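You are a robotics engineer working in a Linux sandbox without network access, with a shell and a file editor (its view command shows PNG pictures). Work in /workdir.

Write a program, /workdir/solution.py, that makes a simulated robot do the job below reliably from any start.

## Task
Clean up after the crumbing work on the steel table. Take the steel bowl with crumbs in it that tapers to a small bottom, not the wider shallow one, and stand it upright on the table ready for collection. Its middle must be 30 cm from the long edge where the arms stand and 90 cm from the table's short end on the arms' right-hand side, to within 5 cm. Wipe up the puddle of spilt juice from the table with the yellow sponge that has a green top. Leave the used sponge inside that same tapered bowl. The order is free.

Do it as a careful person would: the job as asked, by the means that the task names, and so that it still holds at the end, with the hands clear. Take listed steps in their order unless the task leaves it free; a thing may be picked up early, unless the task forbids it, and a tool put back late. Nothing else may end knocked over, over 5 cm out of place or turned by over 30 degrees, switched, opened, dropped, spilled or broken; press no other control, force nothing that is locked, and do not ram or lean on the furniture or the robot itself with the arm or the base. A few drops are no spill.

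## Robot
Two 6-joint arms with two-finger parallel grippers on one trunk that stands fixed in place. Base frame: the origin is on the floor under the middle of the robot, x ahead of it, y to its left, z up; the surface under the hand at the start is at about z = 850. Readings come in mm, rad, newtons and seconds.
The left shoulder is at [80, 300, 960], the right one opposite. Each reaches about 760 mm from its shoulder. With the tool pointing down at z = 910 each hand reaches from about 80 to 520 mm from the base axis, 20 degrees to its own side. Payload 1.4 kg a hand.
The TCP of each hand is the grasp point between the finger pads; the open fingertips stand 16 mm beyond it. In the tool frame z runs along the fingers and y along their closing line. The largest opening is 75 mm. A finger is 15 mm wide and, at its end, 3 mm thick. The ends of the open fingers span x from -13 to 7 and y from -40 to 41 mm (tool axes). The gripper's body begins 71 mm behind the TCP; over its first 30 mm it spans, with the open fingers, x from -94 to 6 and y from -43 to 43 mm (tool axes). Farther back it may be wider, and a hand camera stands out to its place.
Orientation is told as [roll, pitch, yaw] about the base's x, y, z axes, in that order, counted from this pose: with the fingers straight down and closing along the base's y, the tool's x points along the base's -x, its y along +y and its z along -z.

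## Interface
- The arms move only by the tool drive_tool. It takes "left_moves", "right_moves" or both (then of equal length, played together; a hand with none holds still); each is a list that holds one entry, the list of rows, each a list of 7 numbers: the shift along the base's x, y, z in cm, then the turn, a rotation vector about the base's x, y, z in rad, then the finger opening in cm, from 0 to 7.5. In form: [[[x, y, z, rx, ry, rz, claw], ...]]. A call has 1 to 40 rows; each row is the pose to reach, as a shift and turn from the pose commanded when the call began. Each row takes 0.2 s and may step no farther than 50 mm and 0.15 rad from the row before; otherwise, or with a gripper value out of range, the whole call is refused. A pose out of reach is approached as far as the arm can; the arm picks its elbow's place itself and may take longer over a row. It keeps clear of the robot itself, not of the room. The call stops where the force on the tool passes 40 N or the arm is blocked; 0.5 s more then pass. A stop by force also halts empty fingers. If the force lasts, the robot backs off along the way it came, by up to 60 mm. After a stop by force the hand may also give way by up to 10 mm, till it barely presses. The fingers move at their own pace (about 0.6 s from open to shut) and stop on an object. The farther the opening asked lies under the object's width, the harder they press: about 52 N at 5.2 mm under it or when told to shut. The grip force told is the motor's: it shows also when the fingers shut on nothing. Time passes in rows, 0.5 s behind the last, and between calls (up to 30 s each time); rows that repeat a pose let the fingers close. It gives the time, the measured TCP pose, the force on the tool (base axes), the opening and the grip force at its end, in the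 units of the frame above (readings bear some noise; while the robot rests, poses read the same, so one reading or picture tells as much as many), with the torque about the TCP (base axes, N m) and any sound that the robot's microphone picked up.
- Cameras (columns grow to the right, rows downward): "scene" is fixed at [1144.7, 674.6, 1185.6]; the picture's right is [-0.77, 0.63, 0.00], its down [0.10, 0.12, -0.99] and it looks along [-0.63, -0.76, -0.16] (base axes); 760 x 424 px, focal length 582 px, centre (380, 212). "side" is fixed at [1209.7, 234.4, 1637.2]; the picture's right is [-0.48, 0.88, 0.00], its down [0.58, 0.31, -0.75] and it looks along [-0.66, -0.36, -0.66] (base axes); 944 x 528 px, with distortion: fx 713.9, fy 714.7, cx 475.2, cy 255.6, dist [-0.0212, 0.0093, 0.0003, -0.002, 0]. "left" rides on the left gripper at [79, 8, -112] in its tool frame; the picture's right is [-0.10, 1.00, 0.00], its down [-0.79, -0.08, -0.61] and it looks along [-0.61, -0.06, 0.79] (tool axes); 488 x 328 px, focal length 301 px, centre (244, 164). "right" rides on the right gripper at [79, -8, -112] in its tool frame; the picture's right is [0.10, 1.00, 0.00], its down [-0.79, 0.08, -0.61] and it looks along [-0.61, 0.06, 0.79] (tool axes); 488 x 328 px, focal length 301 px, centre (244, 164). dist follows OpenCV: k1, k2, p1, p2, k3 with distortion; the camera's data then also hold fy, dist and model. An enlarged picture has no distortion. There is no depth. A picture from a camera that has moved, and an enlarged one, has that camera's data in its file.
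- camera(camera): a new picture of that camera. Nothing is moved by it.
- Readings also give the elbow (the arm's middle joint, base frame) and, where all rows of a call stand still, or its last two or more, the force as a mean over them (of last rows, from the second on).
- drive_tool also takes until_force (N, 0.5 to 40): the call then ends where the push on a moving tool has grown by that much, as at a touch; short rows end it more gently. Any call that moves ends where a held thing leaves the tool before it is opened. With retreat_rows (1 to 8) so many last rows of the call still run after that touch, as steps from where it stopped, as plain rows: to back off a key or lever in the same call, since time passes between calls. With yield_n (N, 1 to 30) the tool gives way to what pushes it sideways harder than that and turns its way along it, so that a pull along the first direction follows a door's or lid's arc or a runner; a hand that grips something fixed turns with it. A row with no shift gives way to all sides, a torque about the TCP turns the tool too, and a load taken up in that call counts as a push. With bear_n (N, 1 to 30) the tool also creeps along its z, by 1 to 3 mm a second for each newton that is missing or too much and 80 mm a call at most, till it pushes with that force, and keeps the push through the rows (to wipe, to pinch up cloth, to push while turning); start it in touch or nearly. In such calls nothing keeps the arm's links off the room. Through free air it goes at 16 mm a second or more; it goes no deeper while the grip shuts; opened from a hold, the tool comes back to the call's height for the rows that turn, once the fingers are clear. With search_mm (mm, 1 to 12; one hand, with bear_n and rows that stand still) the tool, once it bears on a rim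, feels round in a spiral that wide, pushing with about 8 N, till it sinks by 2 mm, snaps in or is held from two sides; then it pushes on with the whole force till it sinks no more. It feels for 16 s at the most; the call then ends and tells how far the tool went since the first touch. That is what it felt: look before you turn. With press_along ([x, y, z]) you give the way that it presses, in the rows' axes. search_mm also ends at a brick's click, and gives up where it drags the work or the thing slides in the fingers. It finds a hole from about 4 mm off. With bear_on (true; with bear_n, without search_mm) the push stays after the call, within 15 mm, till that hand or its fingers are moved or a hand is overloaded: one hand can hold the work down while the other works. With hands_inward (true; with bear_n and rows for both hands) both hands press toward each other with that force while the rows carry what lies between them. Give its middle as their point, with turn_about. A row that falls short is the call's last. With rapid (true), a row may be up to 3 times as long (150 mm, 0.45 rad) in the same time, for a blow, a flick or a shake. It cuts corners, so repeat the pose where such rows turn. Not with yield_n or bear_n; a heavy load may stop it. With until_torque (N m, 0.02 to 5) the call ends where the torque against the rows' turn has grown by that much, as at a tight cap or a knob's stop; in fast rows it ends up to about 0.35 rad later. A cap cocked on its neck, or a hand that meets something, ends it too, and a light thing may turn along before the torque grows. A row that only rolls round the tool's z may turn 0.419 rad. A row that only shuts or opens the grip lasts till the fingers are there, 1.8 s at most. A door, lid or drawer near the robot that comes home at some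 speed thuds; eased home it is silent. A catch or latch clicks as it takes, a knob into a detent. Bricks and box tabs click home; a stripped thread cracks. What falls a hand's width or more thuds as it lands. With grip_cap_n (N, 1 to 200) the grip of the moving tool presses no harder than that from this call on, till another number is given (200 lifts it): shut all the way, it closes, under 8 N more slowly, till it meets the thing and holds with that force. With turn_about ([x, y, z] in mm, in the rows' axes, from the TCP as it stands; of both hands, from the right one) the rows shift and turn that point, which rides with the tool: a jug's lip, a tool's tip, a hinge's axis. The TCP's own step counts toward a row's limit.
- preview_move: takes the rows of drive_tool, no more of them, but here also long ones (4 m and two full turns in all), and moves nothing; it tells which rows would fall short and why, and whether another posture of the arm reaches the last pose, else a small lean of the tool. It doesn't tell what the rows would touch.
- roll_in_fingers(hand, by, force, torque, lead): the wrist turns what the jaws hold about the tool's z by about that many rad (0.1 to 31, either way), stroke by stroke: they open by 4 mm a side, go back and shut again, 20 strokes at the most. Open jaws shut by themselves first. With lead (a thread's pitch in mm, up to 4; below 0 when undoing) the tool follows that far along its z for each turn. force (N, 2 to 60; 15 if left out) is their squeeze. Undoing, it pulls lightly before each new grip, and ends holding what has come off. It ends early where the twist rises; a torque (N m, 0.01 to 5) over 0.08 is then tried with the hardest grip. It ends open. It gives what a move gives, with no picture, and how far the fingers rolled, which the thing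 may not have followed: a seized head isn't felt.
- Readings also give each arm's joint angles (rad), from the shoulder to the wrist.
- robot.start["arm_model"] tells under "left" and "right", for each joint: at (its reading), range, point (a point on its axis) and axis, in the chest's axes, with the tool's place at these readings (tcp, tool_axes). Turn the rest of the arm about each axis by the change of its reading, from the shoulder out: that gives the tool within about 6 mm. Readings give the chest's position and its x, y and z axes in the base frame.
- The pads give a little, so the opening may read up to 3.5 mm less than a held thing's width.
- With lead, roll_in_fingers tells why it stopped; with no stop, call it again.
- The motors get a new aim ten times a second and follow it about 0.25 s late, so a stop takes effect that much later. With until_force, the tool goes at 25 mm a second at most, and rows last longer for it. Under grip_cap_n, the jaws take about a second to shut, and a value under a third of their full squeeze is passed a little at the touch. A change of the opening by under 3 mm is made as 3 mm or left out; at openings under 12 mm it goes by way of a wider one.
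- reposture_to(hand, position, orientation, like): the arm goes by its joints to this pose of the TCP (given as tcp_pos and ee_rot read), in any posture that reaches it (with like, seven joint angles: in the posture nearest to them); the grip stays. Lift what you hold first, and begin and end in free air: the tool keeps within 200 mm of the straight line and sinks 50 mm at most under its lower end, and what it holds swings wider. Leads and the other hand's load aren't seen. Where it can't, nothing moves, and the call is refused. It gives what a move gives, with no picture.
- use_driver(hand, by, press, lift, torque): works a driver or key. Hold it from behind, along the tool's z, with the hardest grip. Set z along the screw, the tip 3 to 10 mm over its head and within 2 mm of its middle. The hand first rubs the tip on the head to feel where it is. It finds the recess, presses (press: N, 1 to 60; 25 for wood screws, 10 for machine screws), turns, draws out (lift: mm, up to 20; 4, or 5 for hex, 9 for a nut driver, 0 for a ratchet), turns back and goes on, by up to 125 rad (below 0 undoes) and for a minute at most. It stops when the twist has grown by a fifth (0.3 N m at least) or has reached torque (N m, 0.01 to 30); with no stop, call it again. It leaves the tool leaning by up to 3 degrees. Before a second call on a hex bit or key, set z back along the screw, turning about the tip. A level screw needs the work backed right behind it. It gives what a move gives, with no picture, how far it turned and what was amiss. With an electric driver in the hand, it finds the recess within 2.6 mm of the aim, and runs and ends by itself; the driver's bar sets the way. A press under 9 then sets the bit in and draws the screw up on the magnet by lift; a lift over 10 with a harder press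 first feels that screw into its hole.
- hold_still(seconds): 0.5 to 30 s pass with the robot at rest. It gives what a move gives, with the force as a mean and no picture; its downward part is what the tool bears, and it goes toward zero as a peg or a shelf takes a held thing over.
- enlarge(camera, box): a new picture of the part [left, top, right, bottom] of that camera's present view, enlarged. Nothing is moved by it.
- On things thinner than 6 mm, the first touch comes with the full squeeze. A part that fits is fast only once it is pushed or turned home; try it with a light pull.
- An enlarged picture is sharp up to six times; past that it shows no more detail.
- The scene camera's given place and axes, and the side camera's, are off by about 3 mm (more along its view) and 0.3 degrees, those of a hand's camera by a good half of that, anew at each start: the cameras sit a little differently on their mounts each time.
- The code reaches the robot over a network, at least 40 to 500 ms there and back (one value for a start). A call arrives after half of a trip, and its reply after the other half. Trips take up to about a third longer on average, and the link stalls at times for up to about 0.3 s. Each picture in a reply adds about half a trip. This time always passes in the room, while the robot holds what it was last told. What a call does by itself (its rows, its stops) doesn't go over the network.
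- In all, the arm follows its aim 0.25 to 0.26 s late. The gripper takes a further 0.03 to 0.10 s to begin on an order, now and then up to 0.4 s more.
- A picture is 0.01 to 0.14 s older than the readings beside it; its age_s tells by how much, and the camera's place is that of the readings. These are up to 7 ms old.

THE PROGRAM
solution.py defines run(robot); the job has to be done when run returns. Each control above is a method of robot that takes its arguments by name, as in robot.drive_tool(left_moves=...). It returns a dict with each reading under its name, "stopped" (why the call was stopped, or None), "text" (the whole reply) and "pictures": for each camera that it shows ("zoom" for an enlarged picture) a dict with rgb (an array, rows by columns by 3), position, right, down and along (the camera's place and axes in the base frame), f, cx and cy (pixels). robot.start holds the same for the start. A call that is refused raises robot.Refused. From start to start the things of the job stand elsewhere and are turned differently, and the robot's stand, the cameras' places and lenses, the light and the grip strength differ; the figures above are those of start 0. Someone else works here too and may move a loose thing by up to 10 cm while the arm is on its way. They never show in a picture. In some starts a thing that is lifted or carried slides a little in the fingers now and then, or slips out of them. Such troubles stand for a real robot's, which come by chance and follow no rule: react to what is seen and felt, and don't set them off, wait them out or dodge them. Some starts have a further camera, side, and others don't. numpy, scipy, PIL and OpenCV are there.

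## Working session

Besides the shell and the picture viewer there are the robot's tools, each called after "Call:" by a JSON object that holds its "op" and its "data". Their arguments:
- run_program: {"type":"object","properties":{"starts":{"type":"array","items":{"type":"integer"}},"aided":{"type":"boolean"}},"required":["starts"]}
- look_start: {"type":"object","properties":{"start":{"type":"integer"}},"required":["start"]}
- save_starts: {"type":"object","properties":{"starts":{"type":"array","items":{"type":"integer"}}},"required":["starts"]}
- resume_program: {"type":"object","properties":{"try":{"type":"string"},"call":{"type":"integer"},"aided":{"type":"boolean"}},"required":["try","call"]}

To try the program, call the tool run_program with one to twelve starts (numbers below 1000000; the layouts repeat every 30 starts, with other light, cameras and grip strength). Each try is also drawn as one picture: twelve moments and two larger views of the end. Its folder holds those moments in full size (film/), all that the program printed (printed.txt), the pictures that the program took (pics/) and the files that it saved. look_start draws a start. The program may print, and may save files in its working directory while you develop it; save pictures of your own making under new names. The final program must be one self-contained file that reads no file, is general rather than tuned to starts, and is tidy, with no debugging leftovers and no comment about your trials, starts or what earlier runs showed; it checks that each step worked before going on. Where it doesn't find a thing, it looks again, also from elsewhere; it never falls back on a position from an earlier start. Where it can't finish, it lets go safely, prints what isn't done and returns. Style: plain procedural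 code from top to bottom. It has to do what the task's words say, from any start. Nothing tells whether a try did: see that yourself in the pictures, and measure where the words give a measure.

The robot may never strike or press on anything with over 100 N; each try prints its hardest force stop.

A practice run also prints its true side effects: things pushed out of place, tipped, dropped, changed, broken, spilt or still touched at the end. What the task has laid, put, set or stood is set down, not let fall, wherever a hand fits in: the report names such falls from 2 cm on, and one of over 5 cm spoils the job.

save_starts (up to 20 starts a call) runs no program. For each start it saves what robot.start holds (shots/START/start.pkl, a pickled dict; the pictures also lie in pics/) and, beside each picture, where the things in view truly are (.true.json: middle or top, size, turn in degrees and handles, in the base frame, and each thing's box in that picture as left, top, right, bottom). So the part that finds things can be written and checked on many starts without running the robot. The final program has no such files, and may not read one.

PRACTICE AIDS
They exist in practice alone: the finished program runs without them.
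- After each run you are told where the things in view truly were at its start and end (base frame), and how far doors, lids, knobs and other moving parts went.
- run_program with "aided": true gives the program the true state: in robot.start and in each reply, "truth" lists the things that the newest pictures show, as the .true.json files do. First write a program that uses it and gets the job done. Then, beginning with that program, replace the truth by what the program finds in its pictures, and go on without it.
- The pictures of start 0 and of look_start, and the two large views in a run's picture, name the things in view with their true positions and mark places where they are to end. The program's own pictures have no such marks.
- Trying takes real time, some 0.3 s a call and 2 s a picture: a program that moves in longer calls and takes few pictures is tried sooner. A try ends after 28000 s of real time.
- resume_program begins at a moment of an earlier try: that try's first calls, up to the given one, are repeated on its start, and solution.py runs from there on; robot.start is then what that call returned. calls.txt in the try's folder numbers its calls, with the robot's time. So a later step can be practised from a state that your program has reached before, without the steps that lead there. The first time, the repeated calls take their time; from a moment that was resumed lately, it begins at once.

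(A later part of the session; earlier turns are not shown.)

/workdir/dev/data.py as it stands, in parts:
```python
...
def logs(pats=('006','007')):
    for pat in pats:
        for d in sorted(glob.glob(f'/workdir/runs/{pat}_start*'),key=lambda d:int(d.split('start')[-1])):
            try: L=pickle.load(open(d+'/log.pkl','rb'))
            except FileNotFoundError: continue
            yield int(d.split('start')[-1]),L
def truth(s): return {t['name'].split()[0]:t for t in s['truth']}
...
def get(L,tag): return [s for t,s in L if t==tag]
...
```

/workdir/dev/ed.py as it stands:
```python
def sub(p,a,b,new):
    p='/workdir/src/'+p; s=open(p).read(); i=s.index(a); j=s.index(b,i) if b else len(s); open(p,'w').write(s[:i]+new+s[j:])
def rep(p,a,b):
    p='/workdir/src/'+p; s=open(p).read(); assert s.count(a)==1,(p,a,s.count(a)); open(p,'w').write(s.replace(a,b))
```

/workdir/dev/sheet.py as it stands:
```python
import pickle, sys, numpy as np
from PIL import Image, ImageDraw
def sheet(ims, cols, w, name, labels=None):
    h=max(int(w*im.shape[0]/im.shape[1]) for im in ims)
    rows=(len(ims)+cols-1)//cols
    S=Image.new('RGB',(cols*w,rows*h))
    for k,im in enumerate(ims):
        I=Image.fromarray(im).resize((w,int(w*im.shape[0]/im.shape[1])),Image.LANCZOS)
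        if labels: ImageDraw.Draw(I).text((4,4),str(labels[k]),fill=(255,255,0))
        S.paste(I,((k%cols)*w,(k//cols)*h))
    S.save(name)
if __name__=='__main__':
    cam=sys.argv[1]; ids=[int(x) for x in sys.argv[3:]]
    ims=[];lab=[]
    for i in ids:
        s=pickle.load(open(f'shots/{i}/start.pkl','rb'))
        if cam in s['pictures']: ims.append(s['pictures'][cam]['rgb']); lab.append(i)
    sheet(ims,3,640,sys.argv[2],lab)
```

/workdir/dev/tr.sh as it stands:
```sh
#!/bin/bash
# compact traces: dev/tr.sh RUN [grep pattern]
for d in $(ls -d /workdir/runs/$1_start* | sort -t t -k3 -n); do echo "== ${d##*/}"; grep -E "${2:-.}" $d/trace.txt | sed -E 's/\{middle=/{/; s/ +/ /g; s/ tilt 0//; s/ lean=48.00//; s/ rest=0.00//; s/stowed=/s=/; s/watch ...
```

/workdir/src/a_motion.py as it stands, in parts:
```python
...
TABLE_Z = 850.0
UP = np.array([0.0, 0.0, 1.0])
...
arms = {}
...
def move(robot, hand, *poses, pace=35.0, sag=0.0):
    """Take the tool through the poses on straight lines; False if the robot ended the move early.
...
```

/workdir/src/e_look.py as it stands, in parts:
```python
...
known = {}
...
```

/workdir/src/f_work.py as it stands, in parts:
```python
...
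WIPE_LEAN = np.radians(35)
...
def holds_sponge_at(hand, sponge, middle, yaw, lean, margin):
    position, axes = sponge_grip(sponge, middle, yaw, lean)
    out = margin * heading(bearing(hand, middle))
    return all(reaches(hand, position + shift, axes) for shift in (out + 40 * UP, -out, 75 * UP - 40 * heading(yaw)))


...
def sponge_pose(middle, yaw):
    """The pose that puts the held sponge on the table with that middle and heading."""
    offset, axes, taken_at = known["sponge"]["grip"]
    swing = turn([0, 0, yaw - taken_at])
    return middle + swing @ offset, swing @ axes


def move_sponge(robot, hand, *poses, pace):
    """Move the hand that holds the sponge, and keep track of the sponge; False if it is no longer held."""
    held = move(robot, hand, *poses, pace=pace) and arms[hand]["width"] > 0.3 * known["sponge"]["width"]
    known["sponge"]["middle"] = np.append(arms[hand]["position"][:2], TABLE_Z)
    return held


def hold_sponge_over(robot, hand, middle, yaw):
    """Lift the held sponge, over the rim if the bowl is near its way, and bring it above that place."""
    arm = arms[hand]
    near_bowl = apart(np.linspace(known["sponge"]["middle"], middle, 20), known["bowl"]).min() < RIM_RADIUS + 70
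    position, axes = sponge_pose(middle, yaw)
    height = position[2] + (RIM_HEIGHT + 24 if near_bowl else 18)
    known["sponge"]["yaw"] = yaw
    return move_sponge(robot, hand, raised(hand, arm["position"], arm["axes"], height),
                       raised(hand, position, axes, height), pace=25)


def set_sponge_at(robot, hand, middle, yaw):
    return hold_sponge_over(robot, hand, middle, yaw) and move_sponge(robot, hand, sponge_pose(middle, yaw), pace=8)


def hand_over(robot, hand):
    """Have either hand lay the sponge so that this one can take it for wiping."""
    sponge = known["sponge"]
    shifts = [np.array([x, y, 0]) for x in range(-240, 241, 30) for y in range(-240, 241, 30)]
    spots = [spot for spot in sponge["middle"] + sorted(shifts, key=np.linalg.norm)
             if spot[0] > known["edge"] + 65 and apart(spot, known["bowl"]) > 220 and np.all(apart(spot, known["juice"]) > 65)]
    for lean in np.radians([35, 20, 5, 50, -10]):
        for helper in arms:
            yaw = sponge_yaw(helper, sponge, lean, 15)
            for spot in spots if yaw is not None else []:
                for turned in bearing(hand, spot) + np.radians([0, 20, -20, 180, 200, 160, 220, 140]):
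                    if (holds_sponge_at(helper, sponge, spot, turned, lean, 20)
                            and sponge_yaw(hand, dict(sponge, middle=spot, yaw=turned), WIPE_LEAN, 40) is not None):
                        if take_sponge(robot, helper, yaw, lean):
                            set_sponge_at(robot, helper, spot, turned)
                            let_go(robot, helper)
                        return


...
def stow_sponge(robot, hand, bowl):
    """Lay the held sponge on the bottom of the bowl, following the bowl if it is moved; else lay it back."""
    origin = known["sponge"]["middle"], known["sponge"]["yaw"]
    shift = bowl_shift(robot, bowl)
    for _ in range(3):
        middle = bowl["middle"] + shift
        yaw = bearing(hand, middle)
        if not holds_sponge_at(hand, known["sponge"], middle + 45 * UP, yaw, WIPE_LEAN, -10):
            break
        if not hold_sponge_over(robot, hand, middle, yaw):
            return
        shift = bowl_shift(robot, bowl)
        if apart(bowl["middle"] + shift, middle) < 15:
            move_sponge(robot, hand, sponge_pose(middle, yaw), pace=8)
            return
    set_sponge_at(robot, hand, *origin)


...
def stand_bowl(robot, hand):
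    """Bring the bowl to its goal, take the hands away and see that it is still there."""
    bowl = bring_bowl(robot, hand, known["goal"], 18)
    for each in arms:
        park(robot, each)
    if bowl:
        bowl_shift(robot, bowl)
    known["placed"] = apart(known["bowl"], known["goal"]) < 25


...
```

Call:
{"op": "run_program", "data": {"starts": [120,121,124,125,131,132,138,169], "aided": true}}

```text
start 120: the program ran to its end; ended at 226 s after 112 calls; force stops 0; side effects: none; picture: runs/020_start120/film.png
truly, at the start (base frame, mm): tapered steel bowl middle [721.0, -169.0, 880.0], turned -132.0 degrees; steel table top [980.0, 100.0, 850.0], turned -90.0 degrees; sponge middle [431.0, 92.0, 866.0]; wiping rag middle [450.0, -670.0, 855.0], its own corners [[415.0, -742.0, 852.0], [386.0, -724.0, 851.0], [381.0, -699.0, 860.0], [459.0, -747.0, 851.0]], 30% lying open; large shallow steel bowl middle [691.0, -580.0, 875.0], turned -90.0 degrees
truly, at the end (base frame, mm): tapered steel bowl middle [671.0, 149.0, 880.0], turned -112.0 degrees; steel table top [980.0, 100.0, 850.0], turned -90.0 degrees; sponge middle [678.0, 139.0, 869.0]; wiping rag middle [450.0, -670.0, 855.0], its own corners [[415.0, -742.0, 852.0], [386.0, -724.0, 851.0], [381.0, -699.0, 860.0], [459.0, -747.0, 851.0]], 30% lying open
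The job is done. cpu 29s stops 0

start 121: the program ran to its end; ended at 217 s after 108 calls; force stops 0; side effects: none; picture: runs/020_start121/film.png
truly, at the start (base frame, mm): tapered steel bowl middle [684.0, -226.0, 880.0], turned -3.0 degrees; sponge middle [421.0, 57.0, 866.0]; large shallow steel bowl middle [641.0, -630.0, 875.0], turned -90.0 degrees; wiping rag middle [400.0, -720.0, 855.0], its own corners [[365.0, -792.0, 852.0], [336.0, -774.0, 851.0], [331.0, -749.0, 860.0], [409.0, -797.0, 851.0]], 30% lying open
truly, at the end (base frame, mm): tapered steel bowl middle [623.0, 92.0, 880.0], turned 28.0 degrees; steel table top [930.0, 50.0, 850.0], turned -90.0 degrees; sponge middle [625.0, 97.0, 868.0]; wiping rag middle [400.0, -720.0, 855.0], its own corners [[365.0, -792.0, 852.0], [336.0, -774.0, 851.0], [331.0, -749.0, 860.0], [409.0, -797.0, 851.0]], 30% lying open; large shallow steel bowl middle [641.0, -630.0, 875.0], turned -90.0 degrees
The job is done. cpu 26s stops 0

start 124: the program ran to its end; ended at 222 s after 119 calls; force stops 0; side effects: none; picture: runs/020_start124/film.png
truly, at the start (base frame, mm): tapered steel bowl middle [671.0, -230.0, 880.0], turned -90.0 degrees; steel table top [930.0, 50.0, 850.0], turned -90.0 degrees; sponge middle [434.0, 36.0, 866.0]; large shallow steel bowl middle [641.0, -630.0, 875.0], turned -90.0 degrees; wiping rag middle [400.0, -720.0, 855.0], its own corners [[365.0, -792.0, 852.0], [336.0, -774.0, 851.0], [331.0, -749.0, 860.0], [409.0, -797.0, 851.0]], 30% lying open
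truly, at the end (base frame, mm): tapered steel bowl middle [631.0, 95.0, 880.0], turned -89.0 degrees; steel table top [930.0, 50.0, 850.0], turned -90.0 degrees; sponge middle [638.0, 96.0, 868.0]; wiping rag middle [400.0, -720.0, 855.0], its own corners [[365.0, -792.0, 852.0], [336.0, -774.0, 851.0], [331.0, -749.0, 860.0], [409.0, -797.0, 851.0]], 30% lying open; large shallow steel bowl middle [641.0, -630.0, 875.0], turned -90.0 degrees
The job is done. cpu 30s stops 0

start 125: the program ran to its end; ended at 245 s after 127 calls; force stops 0; side effects: none; picture: runs/020_start125/film.png
truly, at the start (base frame, mm): tapered steel bowl middle [617.0, -119.0, 880.0], turned 173.0 degrees; steel table top [880.0, 150.0, 850.0], turned -90.0 degrees; sponge middle [374.0, 131.0, 866.0]; large shallow steel bowl middle [591.0, -530.0, 875.0], turned -90.0 degrees; wiping rag middle [350.0, -620.0, 855.0], its own corners [[315.0, -692.0, 852.0], [286.0, -674.0, 851.0], [281.0, -649.0, 860.0], [359.0, -697.0, 851.0]], 30% lying open
truly, at the end (base frame, mm): tapered steel bowl middle [578.0, 193.0, 880.0], turned -156.0 degrees; steel table top [880.0, 150.0, 850.0], turned -90.0 degrees; sponge middle [586.0, 194.0, 869.0]; wiping rag middle [350.0, -620.0, 855.0], its own corners [[315.0, -692.0, 852.0], [286.0, -674.0, 851.0], [281.0, -649.0, 860.0], [359.0, -697.0, 851.0]], 30% lying open; large shallow steel bowl middle [591.0, -530.0, 875.0], turned -90.0 degrees
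The job is done. cpu 30s stops 0

start 131: the program ran to its end; ended at 263 s after 138 calls; force stops 0; side effects: none; picture: runs/020_start131/film.png
truly, at the start (base frame, mm): tapered steel bowl middle [659.0, -177.0, 880.0], turned 70.0 degrees; steel table top [930.0, 100.0, 850.0], turned -90.0 degrees; sponge middle [402.0, 57.0, 866.0]; wiping rag middle [400.0, -670.0, 855.0], its own corners [[365.0, -742.0, 852.0], [336.0, -724.0, 851.0], [331.0, -699.0, 860.0], [409.0, -747.0, 851.0]], 30% lying open; large shallow steel bowl middle [641.0, -580.0, 875.0], turned -90.0 degrees
truly, at the end (base frame, mm): tapered steel bowl middle [632.0, 150.0, 880.0], turned 114.0 degrees; steel table top [930.0, 100.0, 850.0], turned -90.0 degrees; sponge middle [640.0, 150.0, 869.0]; wiping rag middle [400.0, -670.0, 855.0], its own corners [[365.0, -742.0, 852.0], [336.0, -724.0, 851.0], [331.0, -699.0, 860.0], [409.0, -747.0, 851.0]], 30% lying open; large shallow steel bowl middle [641.0, -580.0, 875.0], turned -90.0 degrees
The job is done. cpu 32s stops 0

start 132: the program ran to its end; ended at 228 s after 125 calls; force stops 0; side effects: none; picture: runs/020_start132/film.png
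truly, at the start (base frame, mm): tapered steel bowl middle [664.0, -129.0, 880.0], turned 63.0 degrees; steel table top [930.0, 150.0, 850.0], turned -90.0 degrees; sponge middle [401.0, -48.0, 866.0]; wiping rag middle [400.0, -620.0, 855.0], its own corners [[365.0, -692.0, 852.0], [336.0, -674.0, 851.0], [331.0, -649.0, 860.0], [409.0, -697.0, 851.0]], 30% lying open; large shallow steel bowl middle [641.0, -530.0, 875.0], turned -90.0 degrees
truly, at the end (base frame, mm): tapered steel bowl middle [622.0, 199.0, 880.0], turned 85.0 degrees; steel table top [930.0, 150.0, 850.0], turned -90.0 degrees; sponge middle [630.0, 200.0, 869.0]; wiping rag middle [400.0, -620.0, 855.0], its own corners [[365.0, -692.0, 852.0], [336.0, -674.0, 851.0], [331.0, -649.0, 860.0], [409.0, -697.0, 851.0]], 30% lying open; large shallow steel bowl middle [641.0, -530.0, 875.0], turned -90.0 degrees
The job is done. cpu 28s stops 0

start 138: the program ran to its end; ended at 210 s after 116 calls; force stops 0; side effects: none; picture: runs/020_start138/film.png
truly, at the start (base frame, mm): tapered steel bowl middle [677.0, -215.0, 880.0], turned 93.0 degrees; steel table top [930.0, 50.0, 850.0], turned -90.0 degrees; sponge middle [363.0, 74.0, 866.0]; large shallow steel bowl middle [641.0, -630.0, 875.0], turned -90.0 degrees
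truly, at the end (base frame, mm): tapered steel bowl middle [624.0, 103.0, 880.0], turned 121.0 degrees; steel table top [930.0, 50.0, 850.0], turned -90.0 degrees; sponge middle [635.0, 94.0, 870.0]; wiping rag middle [400.0, -720.0, 855.0], its own corners [[365.0, -792.0, 852.0], [336.0, -774.0, 851.0], [331.0, -749.0, 860.0], [409.0, -797.0, 851.0]], 30% lying open; large shallow steel bowl middle [641.0, -630.0, 875.0], turned -90.0 degrees
The job is done. cpu 27s stops 0

start 169: the program ran to its end; ended at 231 s after 123 calls; force stops 0; side effects: none; picture: runs/020_start169/film.png
truly, at the start (base frame, mm): tapered steel bowl middle [651.0, -230.0, 880.0], turned -30.0 degrees; steel table top [930.0, 50.0, 850.0], turned -90.0 degrees; sponge middle [404.0, -160.0, 866.0]; large shallow steel bowl middle [641.0, -630.0, 875.0], turned -90.0 degrees; wiping rag middle [400.0, -720.0, 855.0], its own corners [[365.0, -792.0, 852.0], [336.0, -774.0, 851.0], [331.0, -749.0, 860.0], [409.0, -797.0, 851.0]], 30% lying open
truly, at the end (base frame, mm): tapered steel bowl middle [622.0, 96.0, 880.0], turned 1.0 degrees; steel table top [930.0, 50.0, 850.0], turned -90.0 degrees; sponge middle [626.0, 99.0, 868.0]; wiping rag middle [400.0, -720.0, 855.0], its own corners [[365.0, -792.0, 852.0], [336.0, -774.0, 851.0], [331.0, -749.0, 860.0], [409.0, -797.0, 851.0]], 30% lying open; large shallow steel bowl middle [641.0, -630.0, 875.0], turned -90.0 degrees
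The job is done. cpu 30s stops 0
```

```bash
cd /workdir; python dev/odd.py 020 | cut -c1-300; dev/tr.sh 020 'face_bowl left|bear_along left' | cut -c1-150
```

```text
120 goal [-2. -3.] final 9.0 match 0.42 fit [7, 4, 3, 3, 10, 11] Fmax 13 []
121 goal [-8. -1.] final 11.0 match 0.4 fit [2, 4, 4, 4, 2, 2] Fmax 11 []
124 goal [ 5. -5.] final 5.0 match 0.41 fit [3, 2, 6, 5, 3, 3, 13] Fmax 14 ['81 t154 bear_along right False miss [ 10.5 -288.8 21.1] sag ']
125 goal [-0. -6.] final 7.0 match 0.45 fit [2, 1, 2, 0, 7, 6] Fmax 14 []
131 goal [ 3. -2.] final 2.0 match 0.41 fit [7, 6, 6, 5, 7, 7, 12] Fmax 15 ['38 t57 bear_along right False miss [ 43.5 133.2 -3.1] sag [ ', '51 t77 bear_along right False miss [ 4. -1. 6.8] sag [ 0. -0']
132 goal [-2. -1.] final 8.0 match 0.45 fit [6, 2, 4, 7, 5, 2, 2] Fmax 15 ['125 t228 bowl_shift [ 21.5 -11.4 0. ] true [622. 1']
138 goal [2. 0.] final 7.0 match 0.39 fit [13, 3, 5, 2, 5, 5] Fmax 10 []
169 goal [ -1. -14.] final 9.0 match 0.43 fit [4, 2, 3, 8, 7, 4, 3] Fmax 10 ['39 t61 bear_along right False miss [81.3 50.7 -8. ] sag [ 0.']
== 020_start120
98 t199 face_bowl left {[668.2 87. ] e=[24. -2.7 -5.1] m=0.48 w=[668.5 98.3]} bowl=[668.4 92.6] s=True true [664. 97.]
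104 t211 bear_along left True miss [-2.7 0.1 -3.6] sag [ 0. -1.7 -1.3 -4.5 -0.3 -0.4] w10.9
110 t219 face_bowl left {[675.9 138.4] e=[22.7 -2.4 -5.4] m=0.42 w=[674. 147.]} bowl=[675. 142.7] s=True true [671. 149.]
== 020_start121
94 t189 face_bowl left {[596.3 57.4] e=[ 4.6 -2.9 -0.1] m=0.48 w=[585.8 61.2]} bowl=[591. 59.3] s=True true [594. 57.]
100 t202 bear_along left True miss [-0.2 0.4 0.5] sag [ 0. -1. -0.7 -3.3 -0.3 -0.4] w11.2
106 t209 face_bowl left {[625.3 92.5] e=[ 4.5 -2.7 -0.2] m=0.52 w=[625.3 97.1]} bowl=[625.3 94.8] s=True true [623. 92.]
== 020_start124
117 t214 face_bowl left {[640.9 86.2] e=[-7.2 3.4 3. ] m=0.42 w=[632.2 94.6]} bowl=[636.5 90.4] s=True true [631. 95.]
== 020_start125
113 t219 face_bowl left {[558.7 153.2] e=[ 2.2 -1. 1.5] m=0.46 w=[547.3 159.3]} bowl=[553. 156.2] s=True true [551. 152.]
119 t230 bear_along left True miss [1.9 1.7 3.9] sag [ 0. -1.5 -1. -4.7 -0.5 -0.4] w10.6
125 t238 face_bowl left {[584.5 194.3] e=[0.3 0.1 0.9] m=0.48 w=[576.7 192.9]} bowl=[580.6 193.6] s=True true [578. 193.]
== 020_start131
123 t237 face_bowl left {[632.3 120.8] e=[-4.5 1.7 1.2] m=0.50 w=[623.4 118.4]} bowl=[627.9 119.6] s=True true [625. 118.]
130 t249 bear_along left True miss [ 1.2 -0.1 3.5] sag [ 0. -1.8 -1.4 -5.7 -0.7 -0.5] w11.0
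136 t255 face_bowl left {[642.4 156.6] e=[-1.3 0.2 2.1] m=0.50 w=[627. 156.5]} bowl=[634.7 156.6] s=True true [632. 150.]
== 020_start132
111 t202 face_bowl left {[632.5 150.7] e=[ 0.9 1.4 -0.7] m=0.49 w=[637.5 148.5]} bowl=[635. 149.6] s=True true [630. 152.]
117 t214 bear_along left True miss [1.4 0.3 3.4] sag [ 0. -1.6 -1.3 -4.4 -0.7 -0.4] w11.1
123 t221 face_bowl left {[624.6 198.9] e=[ 1.2 1.3 -0.5] m=0.49 w=[609.9 206.3]} bowl=[617.2 202.6] s=True true [622. 199.]
== 020_start138
102 t186 face_bowl left {[603.7 68.8] e=[-2.9 1.7 1.9] m=0.54 w=[607.1 64.6]} bowl=[605.4 66.7] s=True true [600. 73.]
108 t197 bear_along left True miss [-0.2 -2.1 2.2] sag [ 0. -1.5 -1.3 -4.8 -0.8 -0.4] w10.7
114 t204 face_bowl left {[623.9 97.5] e=[-6.1 2.3 1.8] m=0.55 w=[623.6 105.6]} bowl=[623.7 101.5] s=True true [624. 103.]
== 020_start169
109 t204 face_bowl left {[605.3 49. ] e=[11.7 -1.2 -2.3] m=0.48 w=[609.8 39.1]} bowl=[607.6 44.1] s=True true [601. 48.]
115 t215 bear_along left True miss [-0.1 3.3 1.5] sag [ 0. -1.7 -0.9 -4.3 -0.2 -0.3] w10.1
121 t223 face_bowl left {[625.4 96. ] e=[10.6 -1. -2.5] m=0.49 w=[619.5 92.1]} bowl=[622.4 94. ] s=True true [622. 96.]
```

```bash
cd /workdir/dev; python - <<'E'
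from ed import *
sub('f_work.py','def move_sponge(','def hold_sponge_over(','''def sponge_held(hand):
    return arms[hand]["width"] > 0.3 * known["sponge"]["width"]


def move_sponge(robot, hand, *poses, pace):
    """Move the hand that holds the sponge, and keep track of the sponge; False if it is lost or the move was stopped."""
    moved = sponge_held(hand) and move(robot, hand, *poses, pace=pace)
    known["sponge"]["middle"] = np.append(arms[hand]["position"][:2], TABLE_Z)
    return moved and sponge_held(hand)


''')
sub('f_work.py','def set_sponge_at(','def hand_over(','''def set_sponge_at(robot, hand, middle, yaw):
    """Set the held sponge down at that place; if it doesn't get there, set it back and give False."""
    origin = known["sponge"]["middle"], known["sponge"]["yaw"]
    if hold_sponge_over(robot, hand, middle, yaw):
        return move_sponge(robot, hand, sponge_pose(middle, yaw), pace=8)
    if hold_sponge_over(robot, hand, *origin):
        move_sponge(robot, hand, sponge_pose(*origin), pace=8)
    return False


''')
rep('f_work.py','''        if not holds_sponge_at(hand, known["sponge"], middle + 45 * UP, yaw, WIPE_LEAN, -10):
            break
        if not hold_sponge_over(robot, hand, middle, yaw):
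            return
''','''        within_reach = holds_sponge_at(hand, known["sponge"], middle + 45 * UP, yaw, WIPE_LEAN, -10)
        if not within_reach or not hold_sponge_over(robot, hand, middle, yaw):
            break
''')
rep('f_work.py','known["goal"], 18)','known["goal"], 15)')
E
cd ..; awk 'length>125 {print FILENAME": "FNR": "length}' src/*.py; python -m pyflakes --version 2>/dev/null; cat src/[a-z]_*.py > /tmp/all.py; python - <<'E'
import ast,re,collections
s=open('/tmp/all.py').read(); t=ast.parse(s)
names=collections.Counter(n.id for n in ast.walk(t) if isinstance(n,ast.Name) and isinstance(n.ctx,ast.Load))
for n in t.body:
    if isinstance(n,ast.FunctionDef) and not names[n.name]: print('unused fn',n.name)
    if isinstance(n,ast.Assign):
        for x in ast.walk(n.targets[0]):
            if isinstance(x,ast.Name) and not names[x.id]: print('unused',x.id)
    if isinstance(n,ast.FunctionDef):
        st={x.id for x in ast.walk(n) if isinstance(x,ast.Name) and isinstance(x.ctx,ast.Store)}|{a.arg for a in n.args.args}; ld={x.id for x in ast.walk(n) if isinstance(x,ast.Name) and isinstance(x.ctx,ast.Load)}
        if st-ld-{'_'}: print(n.name,st-ld-{'_'})
print(len(s.split('\n')))
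E
```

```text
src/b_vision.py: 65: 126
src/b_vision.py: 152: 128
src/c_table.py: 60: 129
src/f_work.py: 252: 127
1150
```

```bash
cd /workdir/dev; cat > t_dist.py <<'E'
from data import *
for st,L in logs(sys.argv[1:]):
    prev=None; tagp=None
    for t,s in L:
        if not s.get('truth'): continue
        T=truth(s); cur={k:np.array(T[k]['centre']) for k in ('tapered','sponge','large') if k in T}
        calls=open(glob.glob(f'/workdir/runs/*_start{st}/calls.txt')[-1]).read() if 0 else ''
        if prev:
            for k in cur:
                if k in prev and np.linalg.norm(cur[k]-prev[k])>12:
                    mv=[l for l in MV if prevn<int(l.split()[0])<s['n']]
                    if not any('set_claw' in l or 'move_sponge' in l for l in mv): print(st,k,prev[k][:2],'->',cur[k][:2],round(np.linalg.norm(cur[k]-prev[k])),prevn,tagp[:30],'|',s['n'],t[:40])
        else:
            MV=open([d for p in sys.argv[1:] for d in glob.glob(f'/workdir/runs/{p}_start{st}/moves.txt')][0]).read().split('\n')
        prev=cur; prevn=s.get('n',0); tagp=t
E
for r in 009 010 011 013 014 016 017 018 019 020; do python t_dist.py $r; done
```

```text
8 tapered [ 653. -232.] -> [ 627. -158.] 78 24 locate_sponge<clean_up | 26 watch_bowl<face_bowl<bring_bowl
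14 tapered [ 662. -179.] -> [ 592. -172.] 70 25 locate_sponge<clean_up | 27 watch_bowl<face_bowl<bring_bowl
34 tapered [ 671. -230.] -> [ 731. -252.] 64 23 locate_sponge<clean_up | 25 watch_bowl<face_bowl<bring_bowl
61 tapered [ 684. -226.] -> [ 745. -282.] 83 30 locate_sponge<clean_up | 32 watch_bowl<face_bowl<bring_bowl
74 tapered [ 662. -179.] -> [ 598. -216.] 74 31 locate_sponge<clean_up | 33 watch_bowl<face_bowl<bring_bowl
98 tapered [632.  77.] -> [637.  97.] 21 103 watch_bowl<carry_bowl<bring_bo | 110 watch_bowl<carry_bowl<bring_bowl
98 sponge [637.  79.] -> [642. 100.] 22 103 watch_bowl<carry_bowl<bring_bo | 110 watch_bowl<carry_bowl<bring_bowl
101 tapered [631. 157.] -> [648. 148.] 19 107 watch_bowl<carry_bowl<bring_bo | 114 watch_bowl<carry_bowl<bring_bowl
101 sponge [636. 150.] -> [654. 141.] 20 107 watch_bowl<carry_bowl<bring_bo | 114 watch_bowl<carry_bowl<bring_bowl
109 tapered [638.  77.] -> [661.  96.] 30 95 watch_bowl<carry_bowl<bring_bo | 102 watch_bowl<carry_bowl<bring_bowl
109 sponge [639.  79.] -> [663.  99.] 31 95 watch_bowl<carry_bowl<bring_bo | 102 watch_bowl<carry_bowl<bring_bowl
169 tapered [ 651. -230.] -> [ 697. -317.] 98 30 locate_sponge<clean_up | 32 watch_bowl<face_bowl<bring_bowlTraceback (most recent call last):
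  File "/workdir/dev/t_dist.py", line 14, in <module>
    MV=open([d for p in sys.argv[1:] for d in glob.glob(f'/workdir/runs/{p}_start{st}/moves.txt')][0]).read().split('\n')
            ~~~~~~~~~~~~~~~~~~~~~~~~~~~~~~~~~~~~~~~~~~~~~~~~~~~~~~~~~~~~~~~~~~~~~~~~~~~~~~~~~~~~~~^^^
IndexError: list index out of range
```

```bash
cd /workdir; ls; ls src dev; cat src/f_work.py
```

```text
dev
pics
runs
shots
solution.py
src
start0
view
dev:
__pycache__
build.sh
collect.py
collect2.py
data.py
drop.py
ed.py
exp1.py
fr.py
half.py
kin.py
lib.py
meas.py
miss.py
mkviews.py
odd.py
ov.py
pics.py
sheet.py
shift.py
spy.py
summ.py
t_cal.py
t_cal2.py
t_cal3.py
t_cal4.py
t_cal5.py
t_cal6.py
t_clut.py
t_col.py
t_dist.py
t_edge.py
t_face.py
t_face2.py
t_face3.py
t_face4.py
t_goal.py
t_goal2.py
t_goal3.py
t_goal4.py
t_goal5.py
t_juice.py
t_place.py
t_plan.py
t_rim.py
t_rim2.py
t_sh.py
t_sh2.py
t_sh3.py
t_sp.py
t_sp2.py
tr.sh
v_tag.py

src:
a_motion.py
b_vision.py
c_table.py
d_sponge.py
e_look.py
f_work.py


# Carrying the bowl

BOWL_LEANS = np.radians([48, 54, 60])
BOWL_GRIP_RADIUS, BOWL_GRIP_HEIGHT = 87.0, 51.0
BOWL_CLAW, BOWL_LIFT = 50.0, 18.0


def as_read(position, axes, error):
    """The pose to command so that a hand with that error truly takes the given one."""
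    return position - error[:3], turn(-error[3:]) @ axes


def bowl_grip(hand, middle, lean):
    """The pose with one finger inside the bowl's near wall and one outside it."""
    yaw = bearing(hand, middle)
    axes = tool_axes(yaw, lean, np.pi / 2 if hand == "right" else -np.pi / 2)
    return middle - BOWL_GRIP_RADIUS * heading(yaw) + BOWL_GRIP_HEIGHT * UP + 10 * axes[:, 0], axes


def holds_bowl_at(hand, middle, lean, margin):
    position, axes = bowl_grip(hand, middle, lean)
    return all(reaches(hand, position + shift, axes) for shift in (0, 30 * UP + margin * heading(bearing(hand, middle))))


def bowl_lean(hand, middle):
    """The least lean at which the hand reaches the bowl, or None."""
    return next((lean for lean in BOWL_LEANS if holds_bowl_at(hand, middle, lean, 0)), None)


def backed_off(position, axes, rise):
    """The pose drawn back along the fingers till it lies that much higher."""
    return position + rise * axes[:, 2] / axes[2, 2], axes


def face_bowl(robot, hand):
    """Bring the open hand up to the bowl and look at it afresh. Gives the hand camera's fit of it, or None."""
    use(robot, hand)
    arms[hand]["claw"] = BOWL_CLAW
    just_located = False
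    for _ in range(4):
        expected = known["bowl"]
        lean = bowl_lean(hand, expected)
        if lean is None:
            break
        travel(robot, hand, *backed_off(*bowl_grip(hand, expected, lean), 57), height=965)
        watched = watch_bowl(robot)
        if watched is not None and apart(watched, expected) > 25:
            known["bowl"] = watched
            continue
        view = look(robot, hand)
        bowl = fit_rim(view, expected if watched is None else watched, 40 if watched is None else 25)
        if bowl["match"] > (0.36 if watched is None and not just_located else 0.27):
            known["bowl"] = bowl["middle"] if watched is None else (bowl["middle"] + watched) / 2
            known["stowed"] = sponge_in_bowl(view, bowl)
            if known["stowed"] and "sponge" in known:
                known["sponge"]["middle"] = known["bowl"]
            return dict(bowl, lean=lean, watched=watched)
        just_located = locate_bowl(robot)
        if not just_located:
            break
    return None


def bowl_shift(robot, bowl):
    """How far a fixed camera sees the bowl moved since a hand faced it; zero if it has stayed."""
    watched = watch_bowl(robot)
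    if watched is None or bowl["watched"] is None or apart(watched, bowl["watched"]) < 15:
        return np.zeros(3)
    known["bowl"] = watched
    return watched - bowl["watched"]


def bear_along(robot, hand, poses):
    """Lift a load and carry it through the poses, learning how far it makes the joints sag; False if that failed.

    An arm too far stretched to lift the load on the spot lifts it on the way.
    """
    arm = arms[hand]
    sag, width = 0.0, arm["width"]
    for number, (position, axes) in enumerate(poses):
        for _ in range(4):
            moved = move(robot, hand, (position, axes), pace=22, sag=sag)
            if abs(arm["width"] - width) > 1.5 or (number > 0 and not moved):
                return False
            if not moved:
                break
            short = joints_of(hand, position, axes) - joints_of(hand, arm["position"], arm["axes"])
            sag = np.clip(sag + short * [0, 0.9, 0.9, 0.9, 0.9, 0.9], -0.1, 0.1)
            if arm["position"][2] > position[2] - 6:
                break
    return True


def carry_bowl(robot, hand, bowl, target):
    """Take the bowl that the hand faces by its wall, carry it just over the table and set it down at the target."""
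    arm = arms[hand]
    start = bowl["middle"]
    position, axes = as_read(*bowl_grip(hand, start, bowl["lean"]), bowl["error"])
    if move(robot, hand, backed_off(position, axes, 33), (position, axes), pace=12):
        set_claw(robot, hand, 0.0)
    if arm["claw"] == 0 and 5 < arm["width"] < 22:
        way = []
        for middle in np.linspace(start, start + target - known["bowl"], int(apart(target, start) / 130) + 2):
            swing = turn([0, 0, bearing(hand, middle) - bearing(hand, start)])
            way.append((middle + swing @ (position - start), swing @ axes))
        if bear_along(robot, hand, [(position + BOWL_LIFT * UP, axes) for position, axes in way]):
            move(robot, hand, way[-1], pace=4)
        elif arm["width"] > 5:
            move(robot, hand, min(way, key=lambda pose: apart(pose[0], arm["position"])), pace=4)
        known["bowl"] = np.append(arm["position"][:2], TABLE_Z) + BOWL_GRIP_RADIUS * heading(bearing(hand, arm["position"]))
    set_claw(robot, hand, BOWL_CLAW)
    move(robot, hand, backed_off(arm["position"], arm["axes"], 57), pace=15)


def bring_bowl(robot, hand, target, within):
    """Get the bowl to the target, changing hands if need be. Gives the last fit of it there, or None."""
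    for _ in range(8):
        way = np.linspace(known["bowl"], target, 41)
        stops = {each: [way[0], *(stop for stop in way if holds_bowl_at(each, stop, BOWL_LEANS[0], 20))][-1]
                 for each in arms if bowl_lean(each, known["bowl"]) is not None}
        if not stops:
            break
        if apart(known["bowl"], target) > within or hand not in stops:
            hand = min(stops, key=lambda each: apart(stops[each], target) + 0.05 * stretch(each, known["bowl"]))
        bowl = face_bowl(robot, hand)
        if bowl and apart(known["bowl"], target) < within:
            return bowl
        if bowl and apart(known["bowl"], stops[hand]) > 10:
            carry_bowl(robot, hand, bowl, stops[hand])
    return None


# Handling the sponge

WIPE_LEAN = np.radians(35)
SPONGE_SQUEEZE, WIPE_PRESS, WIPE_PASSES = 12.0, 10.0, 3


def sponge_grip(sponge, middle, yaw, lean):
    """The pose with the fingers on the long sides of the sponge, were it to lie there with that heading."""
    return middle + (15 + 0.3 * sponge["height"]) * UP - 8 * heading(yaw), tool_axes(yaw, lean)


def holds_sponge_at(hand, sponge, middle, yaw, lean, margin):
    position, axes = sponge_grip(sponge, middle, yaw, lean)
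    out = margin * heading(bearing(hand, middle))
    return all(reaches(hand, position + shift, axes) for shift in (out + 40 * UP, -out, 75 * UP - 40 * heading(yaw)))


def sponge_yaw(hand, sponge, lean, margin):
    """A heading along the sponge at which the hand reaches it with that lean and stays off the bowl, or None."""
    middle = sponge["middle"]
    for yaw in sorted(sponge["yaw"] + np.array([0, np.pi]), key=lambda yaw: -np.cos(yaw - bearing(hand, middle))):
        clear = apart(middle, known["bowl"]) < 60 or apart(middle - 130 * heading(yaw), known["bowl"]) > 125
        if clear and holds_sponge_at(hand, sponge, middle, yaw, lean, margin):
            return yaw
    return None


def let_go(robot, hand):
    set_claw(robot, hand, OPEN, grip_cap_n=200)
    move(robot, hand, raised(hand, arms[hand]["position"], arms[hand]["axes"], TABLE_Z + 105), pace=15)


def sponge_between_fingers(robot, hand):
    """Whether the sponge still lies where the open hand was steered to."""
    sponge = known["sponge"]
    seen = find_sponge(look(robot, hand), sponge["middle"][:2] - 130, sponge["middle"][:2] + 130, [sponge["rest"]])
    return bool(seen) and apart(seen["middle"], sponge["middle"]) < 25


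def take_sponge(robot, hand, yaw, lean):
    """Steer the fingers round the sponge by the hand camera and grip it; False if that failed."""
    use(robot, hand)
    arm, sponge = arms[hand], known["sponge"]
    arm["claw"] = OPEN
    position, axes = sponge_grip(sponge, sponge["middle"], yaw, lean)
    rise = 75
    travel(robot, hand, position + (rise + 0.7 * (sponge["height"] - SPONGE_SIZE[2])) * UP - 40 * heading(yaw), axes)
    for _ in range(9):
        sponge = find_sponge(look(robot, hand), sponge["middle"][:2] - 130, sponge["middle"][:2] + 130)
        if not sponge:
            return False
        yaw += (sponge["yaw"] - yaw + np.pi / 2) % np.pi - np.pi / 2
        known["sponge"] = sponge = dict(sponge, yaw=yaw)
        if not holds_sponge_at(hand, sponge, sponge["middle"], yaw, lean, -5):
            return False
        position, axes = as_read(*sponge_grip(sponge, sponge["middle"], yaw, lean), sponge["error"])
        along, across, _ = (position - arm["position"]) @ turn([0, 0, yaw])
        if rise == 32 and abs(across) < 2 and abs(along) < 8:
            break
        rise = 32 if rise < 75 and np.hypot(along, across) < 12 else 45
        move(robot, hand, (position + (rise + 0.7 * (sponge["height"] - SPONGE_SIZE[2])) * UP, axes), pace=12)
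    else:
        return False
    if move(robot, hand, (position, axes), pace=6) and (known["stowed"] or sponge_between_fingers(robot, hand)):
        set_claw(robot, hand, 0.0, grip_cap_n=SPONGE_SQUEEZE)
        if 0.4 * sponge["width"] < arm["width"] < sponge["width"] + 4:
            sponge["grip"] = (arm["position"] - sponge["middle"], arm["axes"], yaw)
            known["stowed"] = False
            return True
    let_go(robot, hand)
    return False


def sponge_pose(middle, yaw):
    """The pose that puts the held sponge on the table with that middle and heading."""
    offset, axes, taken_at = known["sponge"]["grip"]
    swing = turn([0, 0, yaw - taken_at])
    return middle + swing @ offset, swing @ axes


def sponge_held(hand):
    return arms[hand]["width"] > 0.3 * known["sponge"]["width"]


def move_sponge(robot, hand, *poses, pace):
    """Move the hand that holds the sponge, and keep track of the sponge; False if it is lost or the move was stopped."""
    moved = sponge_held(hand) and move(robot, hand, *poses, pace=pace)
    known["sponge"]["middle"] = np.append(arms[hand]["position"][:2], TABLE_Z)
    return moved and sponge_held(hand)


def hold_sponge_over(robot, hand, middle, yaw):
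    """Lift the held sponge, over the rim if the bowl is near its way, and bring it above that place."""
    arm = arms[hand]
    near_bowl = apart(np.linspace(known["sponge"]["middle"], middle, 20), known["bowl"]).min() < RIM_RADIUS + 70
    position, axes = sponge_pose(middle, yaw)
    height = position[2] + (RIM_HEIGHT + 24 if near_bowl else 18)
    known["sponge"]["yaw"] = yaw
    return move_sponge(robot, hand, raised(hand, arm["position"], arm["axes"], height),
                       raised(hand, position, axes, height), pace=25)


def set_sponge_at(robot, hand, middle, yaw):
    """Set the held sponge down at that place; if it doesn't get there, set it back and give False."""
    origin = known["sponge"]["middle"], known["sponge"]["yaw"]
    if hold_sponge_over(robot, hand, middle, yaw):
        return move_sponge(robot, hand, sponge_pose(middle, yaw), pace=8)
    if hold_sponge_over(robot, hand, *origin):
        move_sponge(robot, hand, sponge_pose(*origin), pace=8)
    return False


def hand_over(robot, hand):
    """Have either hand lay the sponge so that this one can take it for wiping."""
    sponge = known["sponge"]
    shifts = [np.array([x, y, 0]) for x in range(-240, 241, 30) for y in range(-240, 241, 30)]
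    spots = [spot for spot in sponge["middle"] + sorted(shifts, key=np.linalg.norm)
             if spot[0] > known["edge"] + 65 and apart(spot, known["bowl"]) > 220 and np.all(apart(spot, known["juice"]) > 65)]
    for lean in np.radians([35, 20, 5, 50, -10]):
        for helper in arms:
            yaw = sponge_yaw(helper, sponge, lean, 15)
            for spot in spots if yaw is not None else []:
                for turned in bearing(hand, spot) + np.radians([0, 20, -20, 180, 200, 160, 220, 140]):
                    if (holds_sponge_at(helper, sponge, spot, turned, lean, 20)
                            and sponge_yaw(hand, dict(sponge, middle=spot, yaw=turned), WIPE_LEAN, 40) is not None):
                        if take_sponge(robot, helper, yaw, lean):
                            set_sponge_at(robot, helper, spot, turned)
                            let_go(robot, helper)
                        return


def wipe(robot, hand):
    """Rub the held sponge over the juice in overlapping lanes; False if that was cut short."""
    yaw = bearing(hand, known["juice"].mean(0))
    frame = turn([0, 0, yaw])
    low, high = (known["juice"] @ frame).min(0), (known["juice"] @ frame).max(0)
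    width = known["sponge"]["width"]
    inset = np.minimum([5, width / 2 - 22, 0], (high - low) / 2 - [20, 8, 0])
    low, high = low + inset, high - inset
    lanes = np.linspace(low[1], high[1], int((high[1] - low[1]) / (0.45 * width)) + 2)
    ends = [low[0], high[0]]
    stops = [frame @ [along, lane, TABLE_Z] for k, lane in enumerate(lanes) for along in ends[::-1 if k % 2 else 1]]
    if not set_sponge_at(robot, hand, stops[0], yaw):
        return False
    for _ in range(WIPE_PASSES):
        if not move_sponge(robot, hand, *[sponge_pose(stop - WIPE_PRESS * UP, yaw) for stop in stops], pace=14):
            return False
        stops.reverse()
    return True


# The job

def room_at(hand, spots):
    """By how much a bowl at these spots would be farther off than it has to be for wiping and for taking the sponge."""
    keep_off = [(known["shallow"][None], 225)] if "shallow" in known else []
    if apart(known["sponge"]["middle"], known["bowl"]) > 60:
        keep_off.append((known["sponge"]["middle"][None], 200))
    if len(known["puddle"]):
        points = known["puddle"][::9]
        behind = -heading(bearing(hand, points.mean(0)))
        keep_off += [(points + distance * behind, 165) for distance in (0, 60, 120, 180)]
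    room = [apart(spots[:, None], points).min(1) - distance for points, distance in keep_off]
    return np.min([np.full(len(spots), 45), *room], 0)


def choose_spot(hand):
    """Where the bowl is to wait: near where it stands, out of the way, and where the hand can put the sponge in it."""
    spots = np.array([(x, y, TABLE_Z) for x in np.arange(known["edge"] + 140, 750, 10) for y in range(-550, 551, 10)])
    spots = np.vstack([known["bowl"], spots])
    merit = room_at(hand, spots) - 0.08 * apart(spots, known["bowl"])
    merit[0] += 40
    for spot in spots[np.argsort(-merit)]:
        margin = 10 if apart(spot, known["bowl"]) == 0 else 30
        if (holds_bowl_at(hand, spot, BOWL_LEANS[0], 20)
                and holds_sponge_at(hand, known["sponge"], spot + 45 * UP, bearing(hand, spot), WIPE_LEAN, margin)):
            return spot
    return known["bowl"]


def stow_sponge(robot, hand, bowl):
    """Lay the held sponge on the bottom of the bowl, following the bowl if it is moved; else lay it back."""
    origin = known["sponge"]["middle"], known["sponge"]["yaw"]
    shift = bowl_shift(robot, bowl)
    for _ in range(3):
        middle = bowl["middle"] + shift
        yaw = bearing(hand, middle)
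        within_reach = holds_sponge_at(hand, known["sponge"], middle + 45 * UP, yaw, WIPE_LEAN, -10)
        if not within_reach or not hold_sponge_over(robot, hand, middle, yaw):
            break
        shift = bowl_shift(robot, bowl)
        if apart(bowl["middle"] + shift, middle) < 15:
            move_sponge(robot, hand, sponge_pose(middle, yaw), pace=8)
            return
    set_sponge_at(robot, hand, *origin)


def wipe_and_stow(robot, hand):
    """One go at the work with the sponge: make room, take it, wipe, lay it in the bowl and look at the outcome."""
    bowl = bring_bowl(robot, hand, choose_spot(hand), 25)
    if bowl and len(known["juice"]):
        known["juice"] = np.vstack([known["juice"], wet_points(robot, hand)])
        known["puddle"] = np.vstack([known["puddle"], known["juice"]])
    if not bowl or apart(choose_spot(hand), known["bowl"]) > 45:
        return
    yaw = sponge_yaw(hand, known["sponge"], WIPE_LEAN, 15)
    if yaw is None:
        hand_over(robot, hand)
        yaw = sponge_yaw(hand, known["sponge"], WIPE_LEAN, 15)
    if yaw is None or not take_sponge(robot, hand, yaw, WIPE_LEAN):
        return
    wiped = len(known["juice"]) > 0 and not bowl_shift(robot, bowl).any() and wipe(robot, hand)
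    if wiped or len(known["juice"]) == 0:
        stow_sponge(robot, hand, bowl)
    let_go(robot, hand)
    if wiped:
        known["juice"] = wet_points(robot, hand)
    face_bowl(robot, hand)


def stand_bowl(robot, hand):
    """Bring the bowl to its goal, take the hands away and see that it is still there."""
    bowl = bring_bowl(robot, hand, known["goal"], 15)
    for each in arms:
        park(robot, each)
    if bowl:
        bowl_shift(robot, bowl)
    known["placed"] = apart(known["bowl"], known["goal"]) < 25


def clean_up(robot):
    for hand in arms:
        park(robot, hand)
    measure_table(robot)
    park(robot, "right")
    if "edge" not in known or not locate_bowl(robot):
        return
    locate_shallow_bowl(robot)
    locate_puddle(robot)
    hand = nearer_hand(known["puddle"].mean(0) if len(known["puddle"]) else known["bowl"])
    for tries_left in range(10, 0, -1):
        sponge_work = len(known["juice"]) > 0 or not known["stowed"]
        if sponge_work and tries_left > 2 and ("sponge" in known and known["stowed"] or locate_sponge(robot)):
            known["placed"] = False
            wipe_and_stow(robot, hand)
        elif "goal" in known and not known["placed"]:
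            stand_bowl(robot, hand)
        else:
            return


def run(robot):
    wake(robot)
    fixed_views.clear()
    fixed_views.update({name: make_view(picture) for name, picture in robot.start["pictures"].items() if name not in arms})
    known.clear()
    known.update(puddle=NO_POINTS, juice=NO_POINTS, stowed=False, placed=False)
    try:
        clean_up(robot)
    except robot.Refused as refusal:
        print("The robot refused a call:", refusal)
    for hand in arms:
        if arms[hand]["claw"] == 0:
            let_go(robot, hand)
        park(robot, hand)
    undone = [what for what, done in (("wiping up the puddle", len(known["puddle"]) > 0 and len(known["juice"]) == 0),
                                      ("leaving the sponge in the bowl", known["stowed"]),
                                      ("standing the bowl in its place", known["placed"])) if not done]
    print("Not done: " + ", ".join(undone) if undone else "The job is done.")
```

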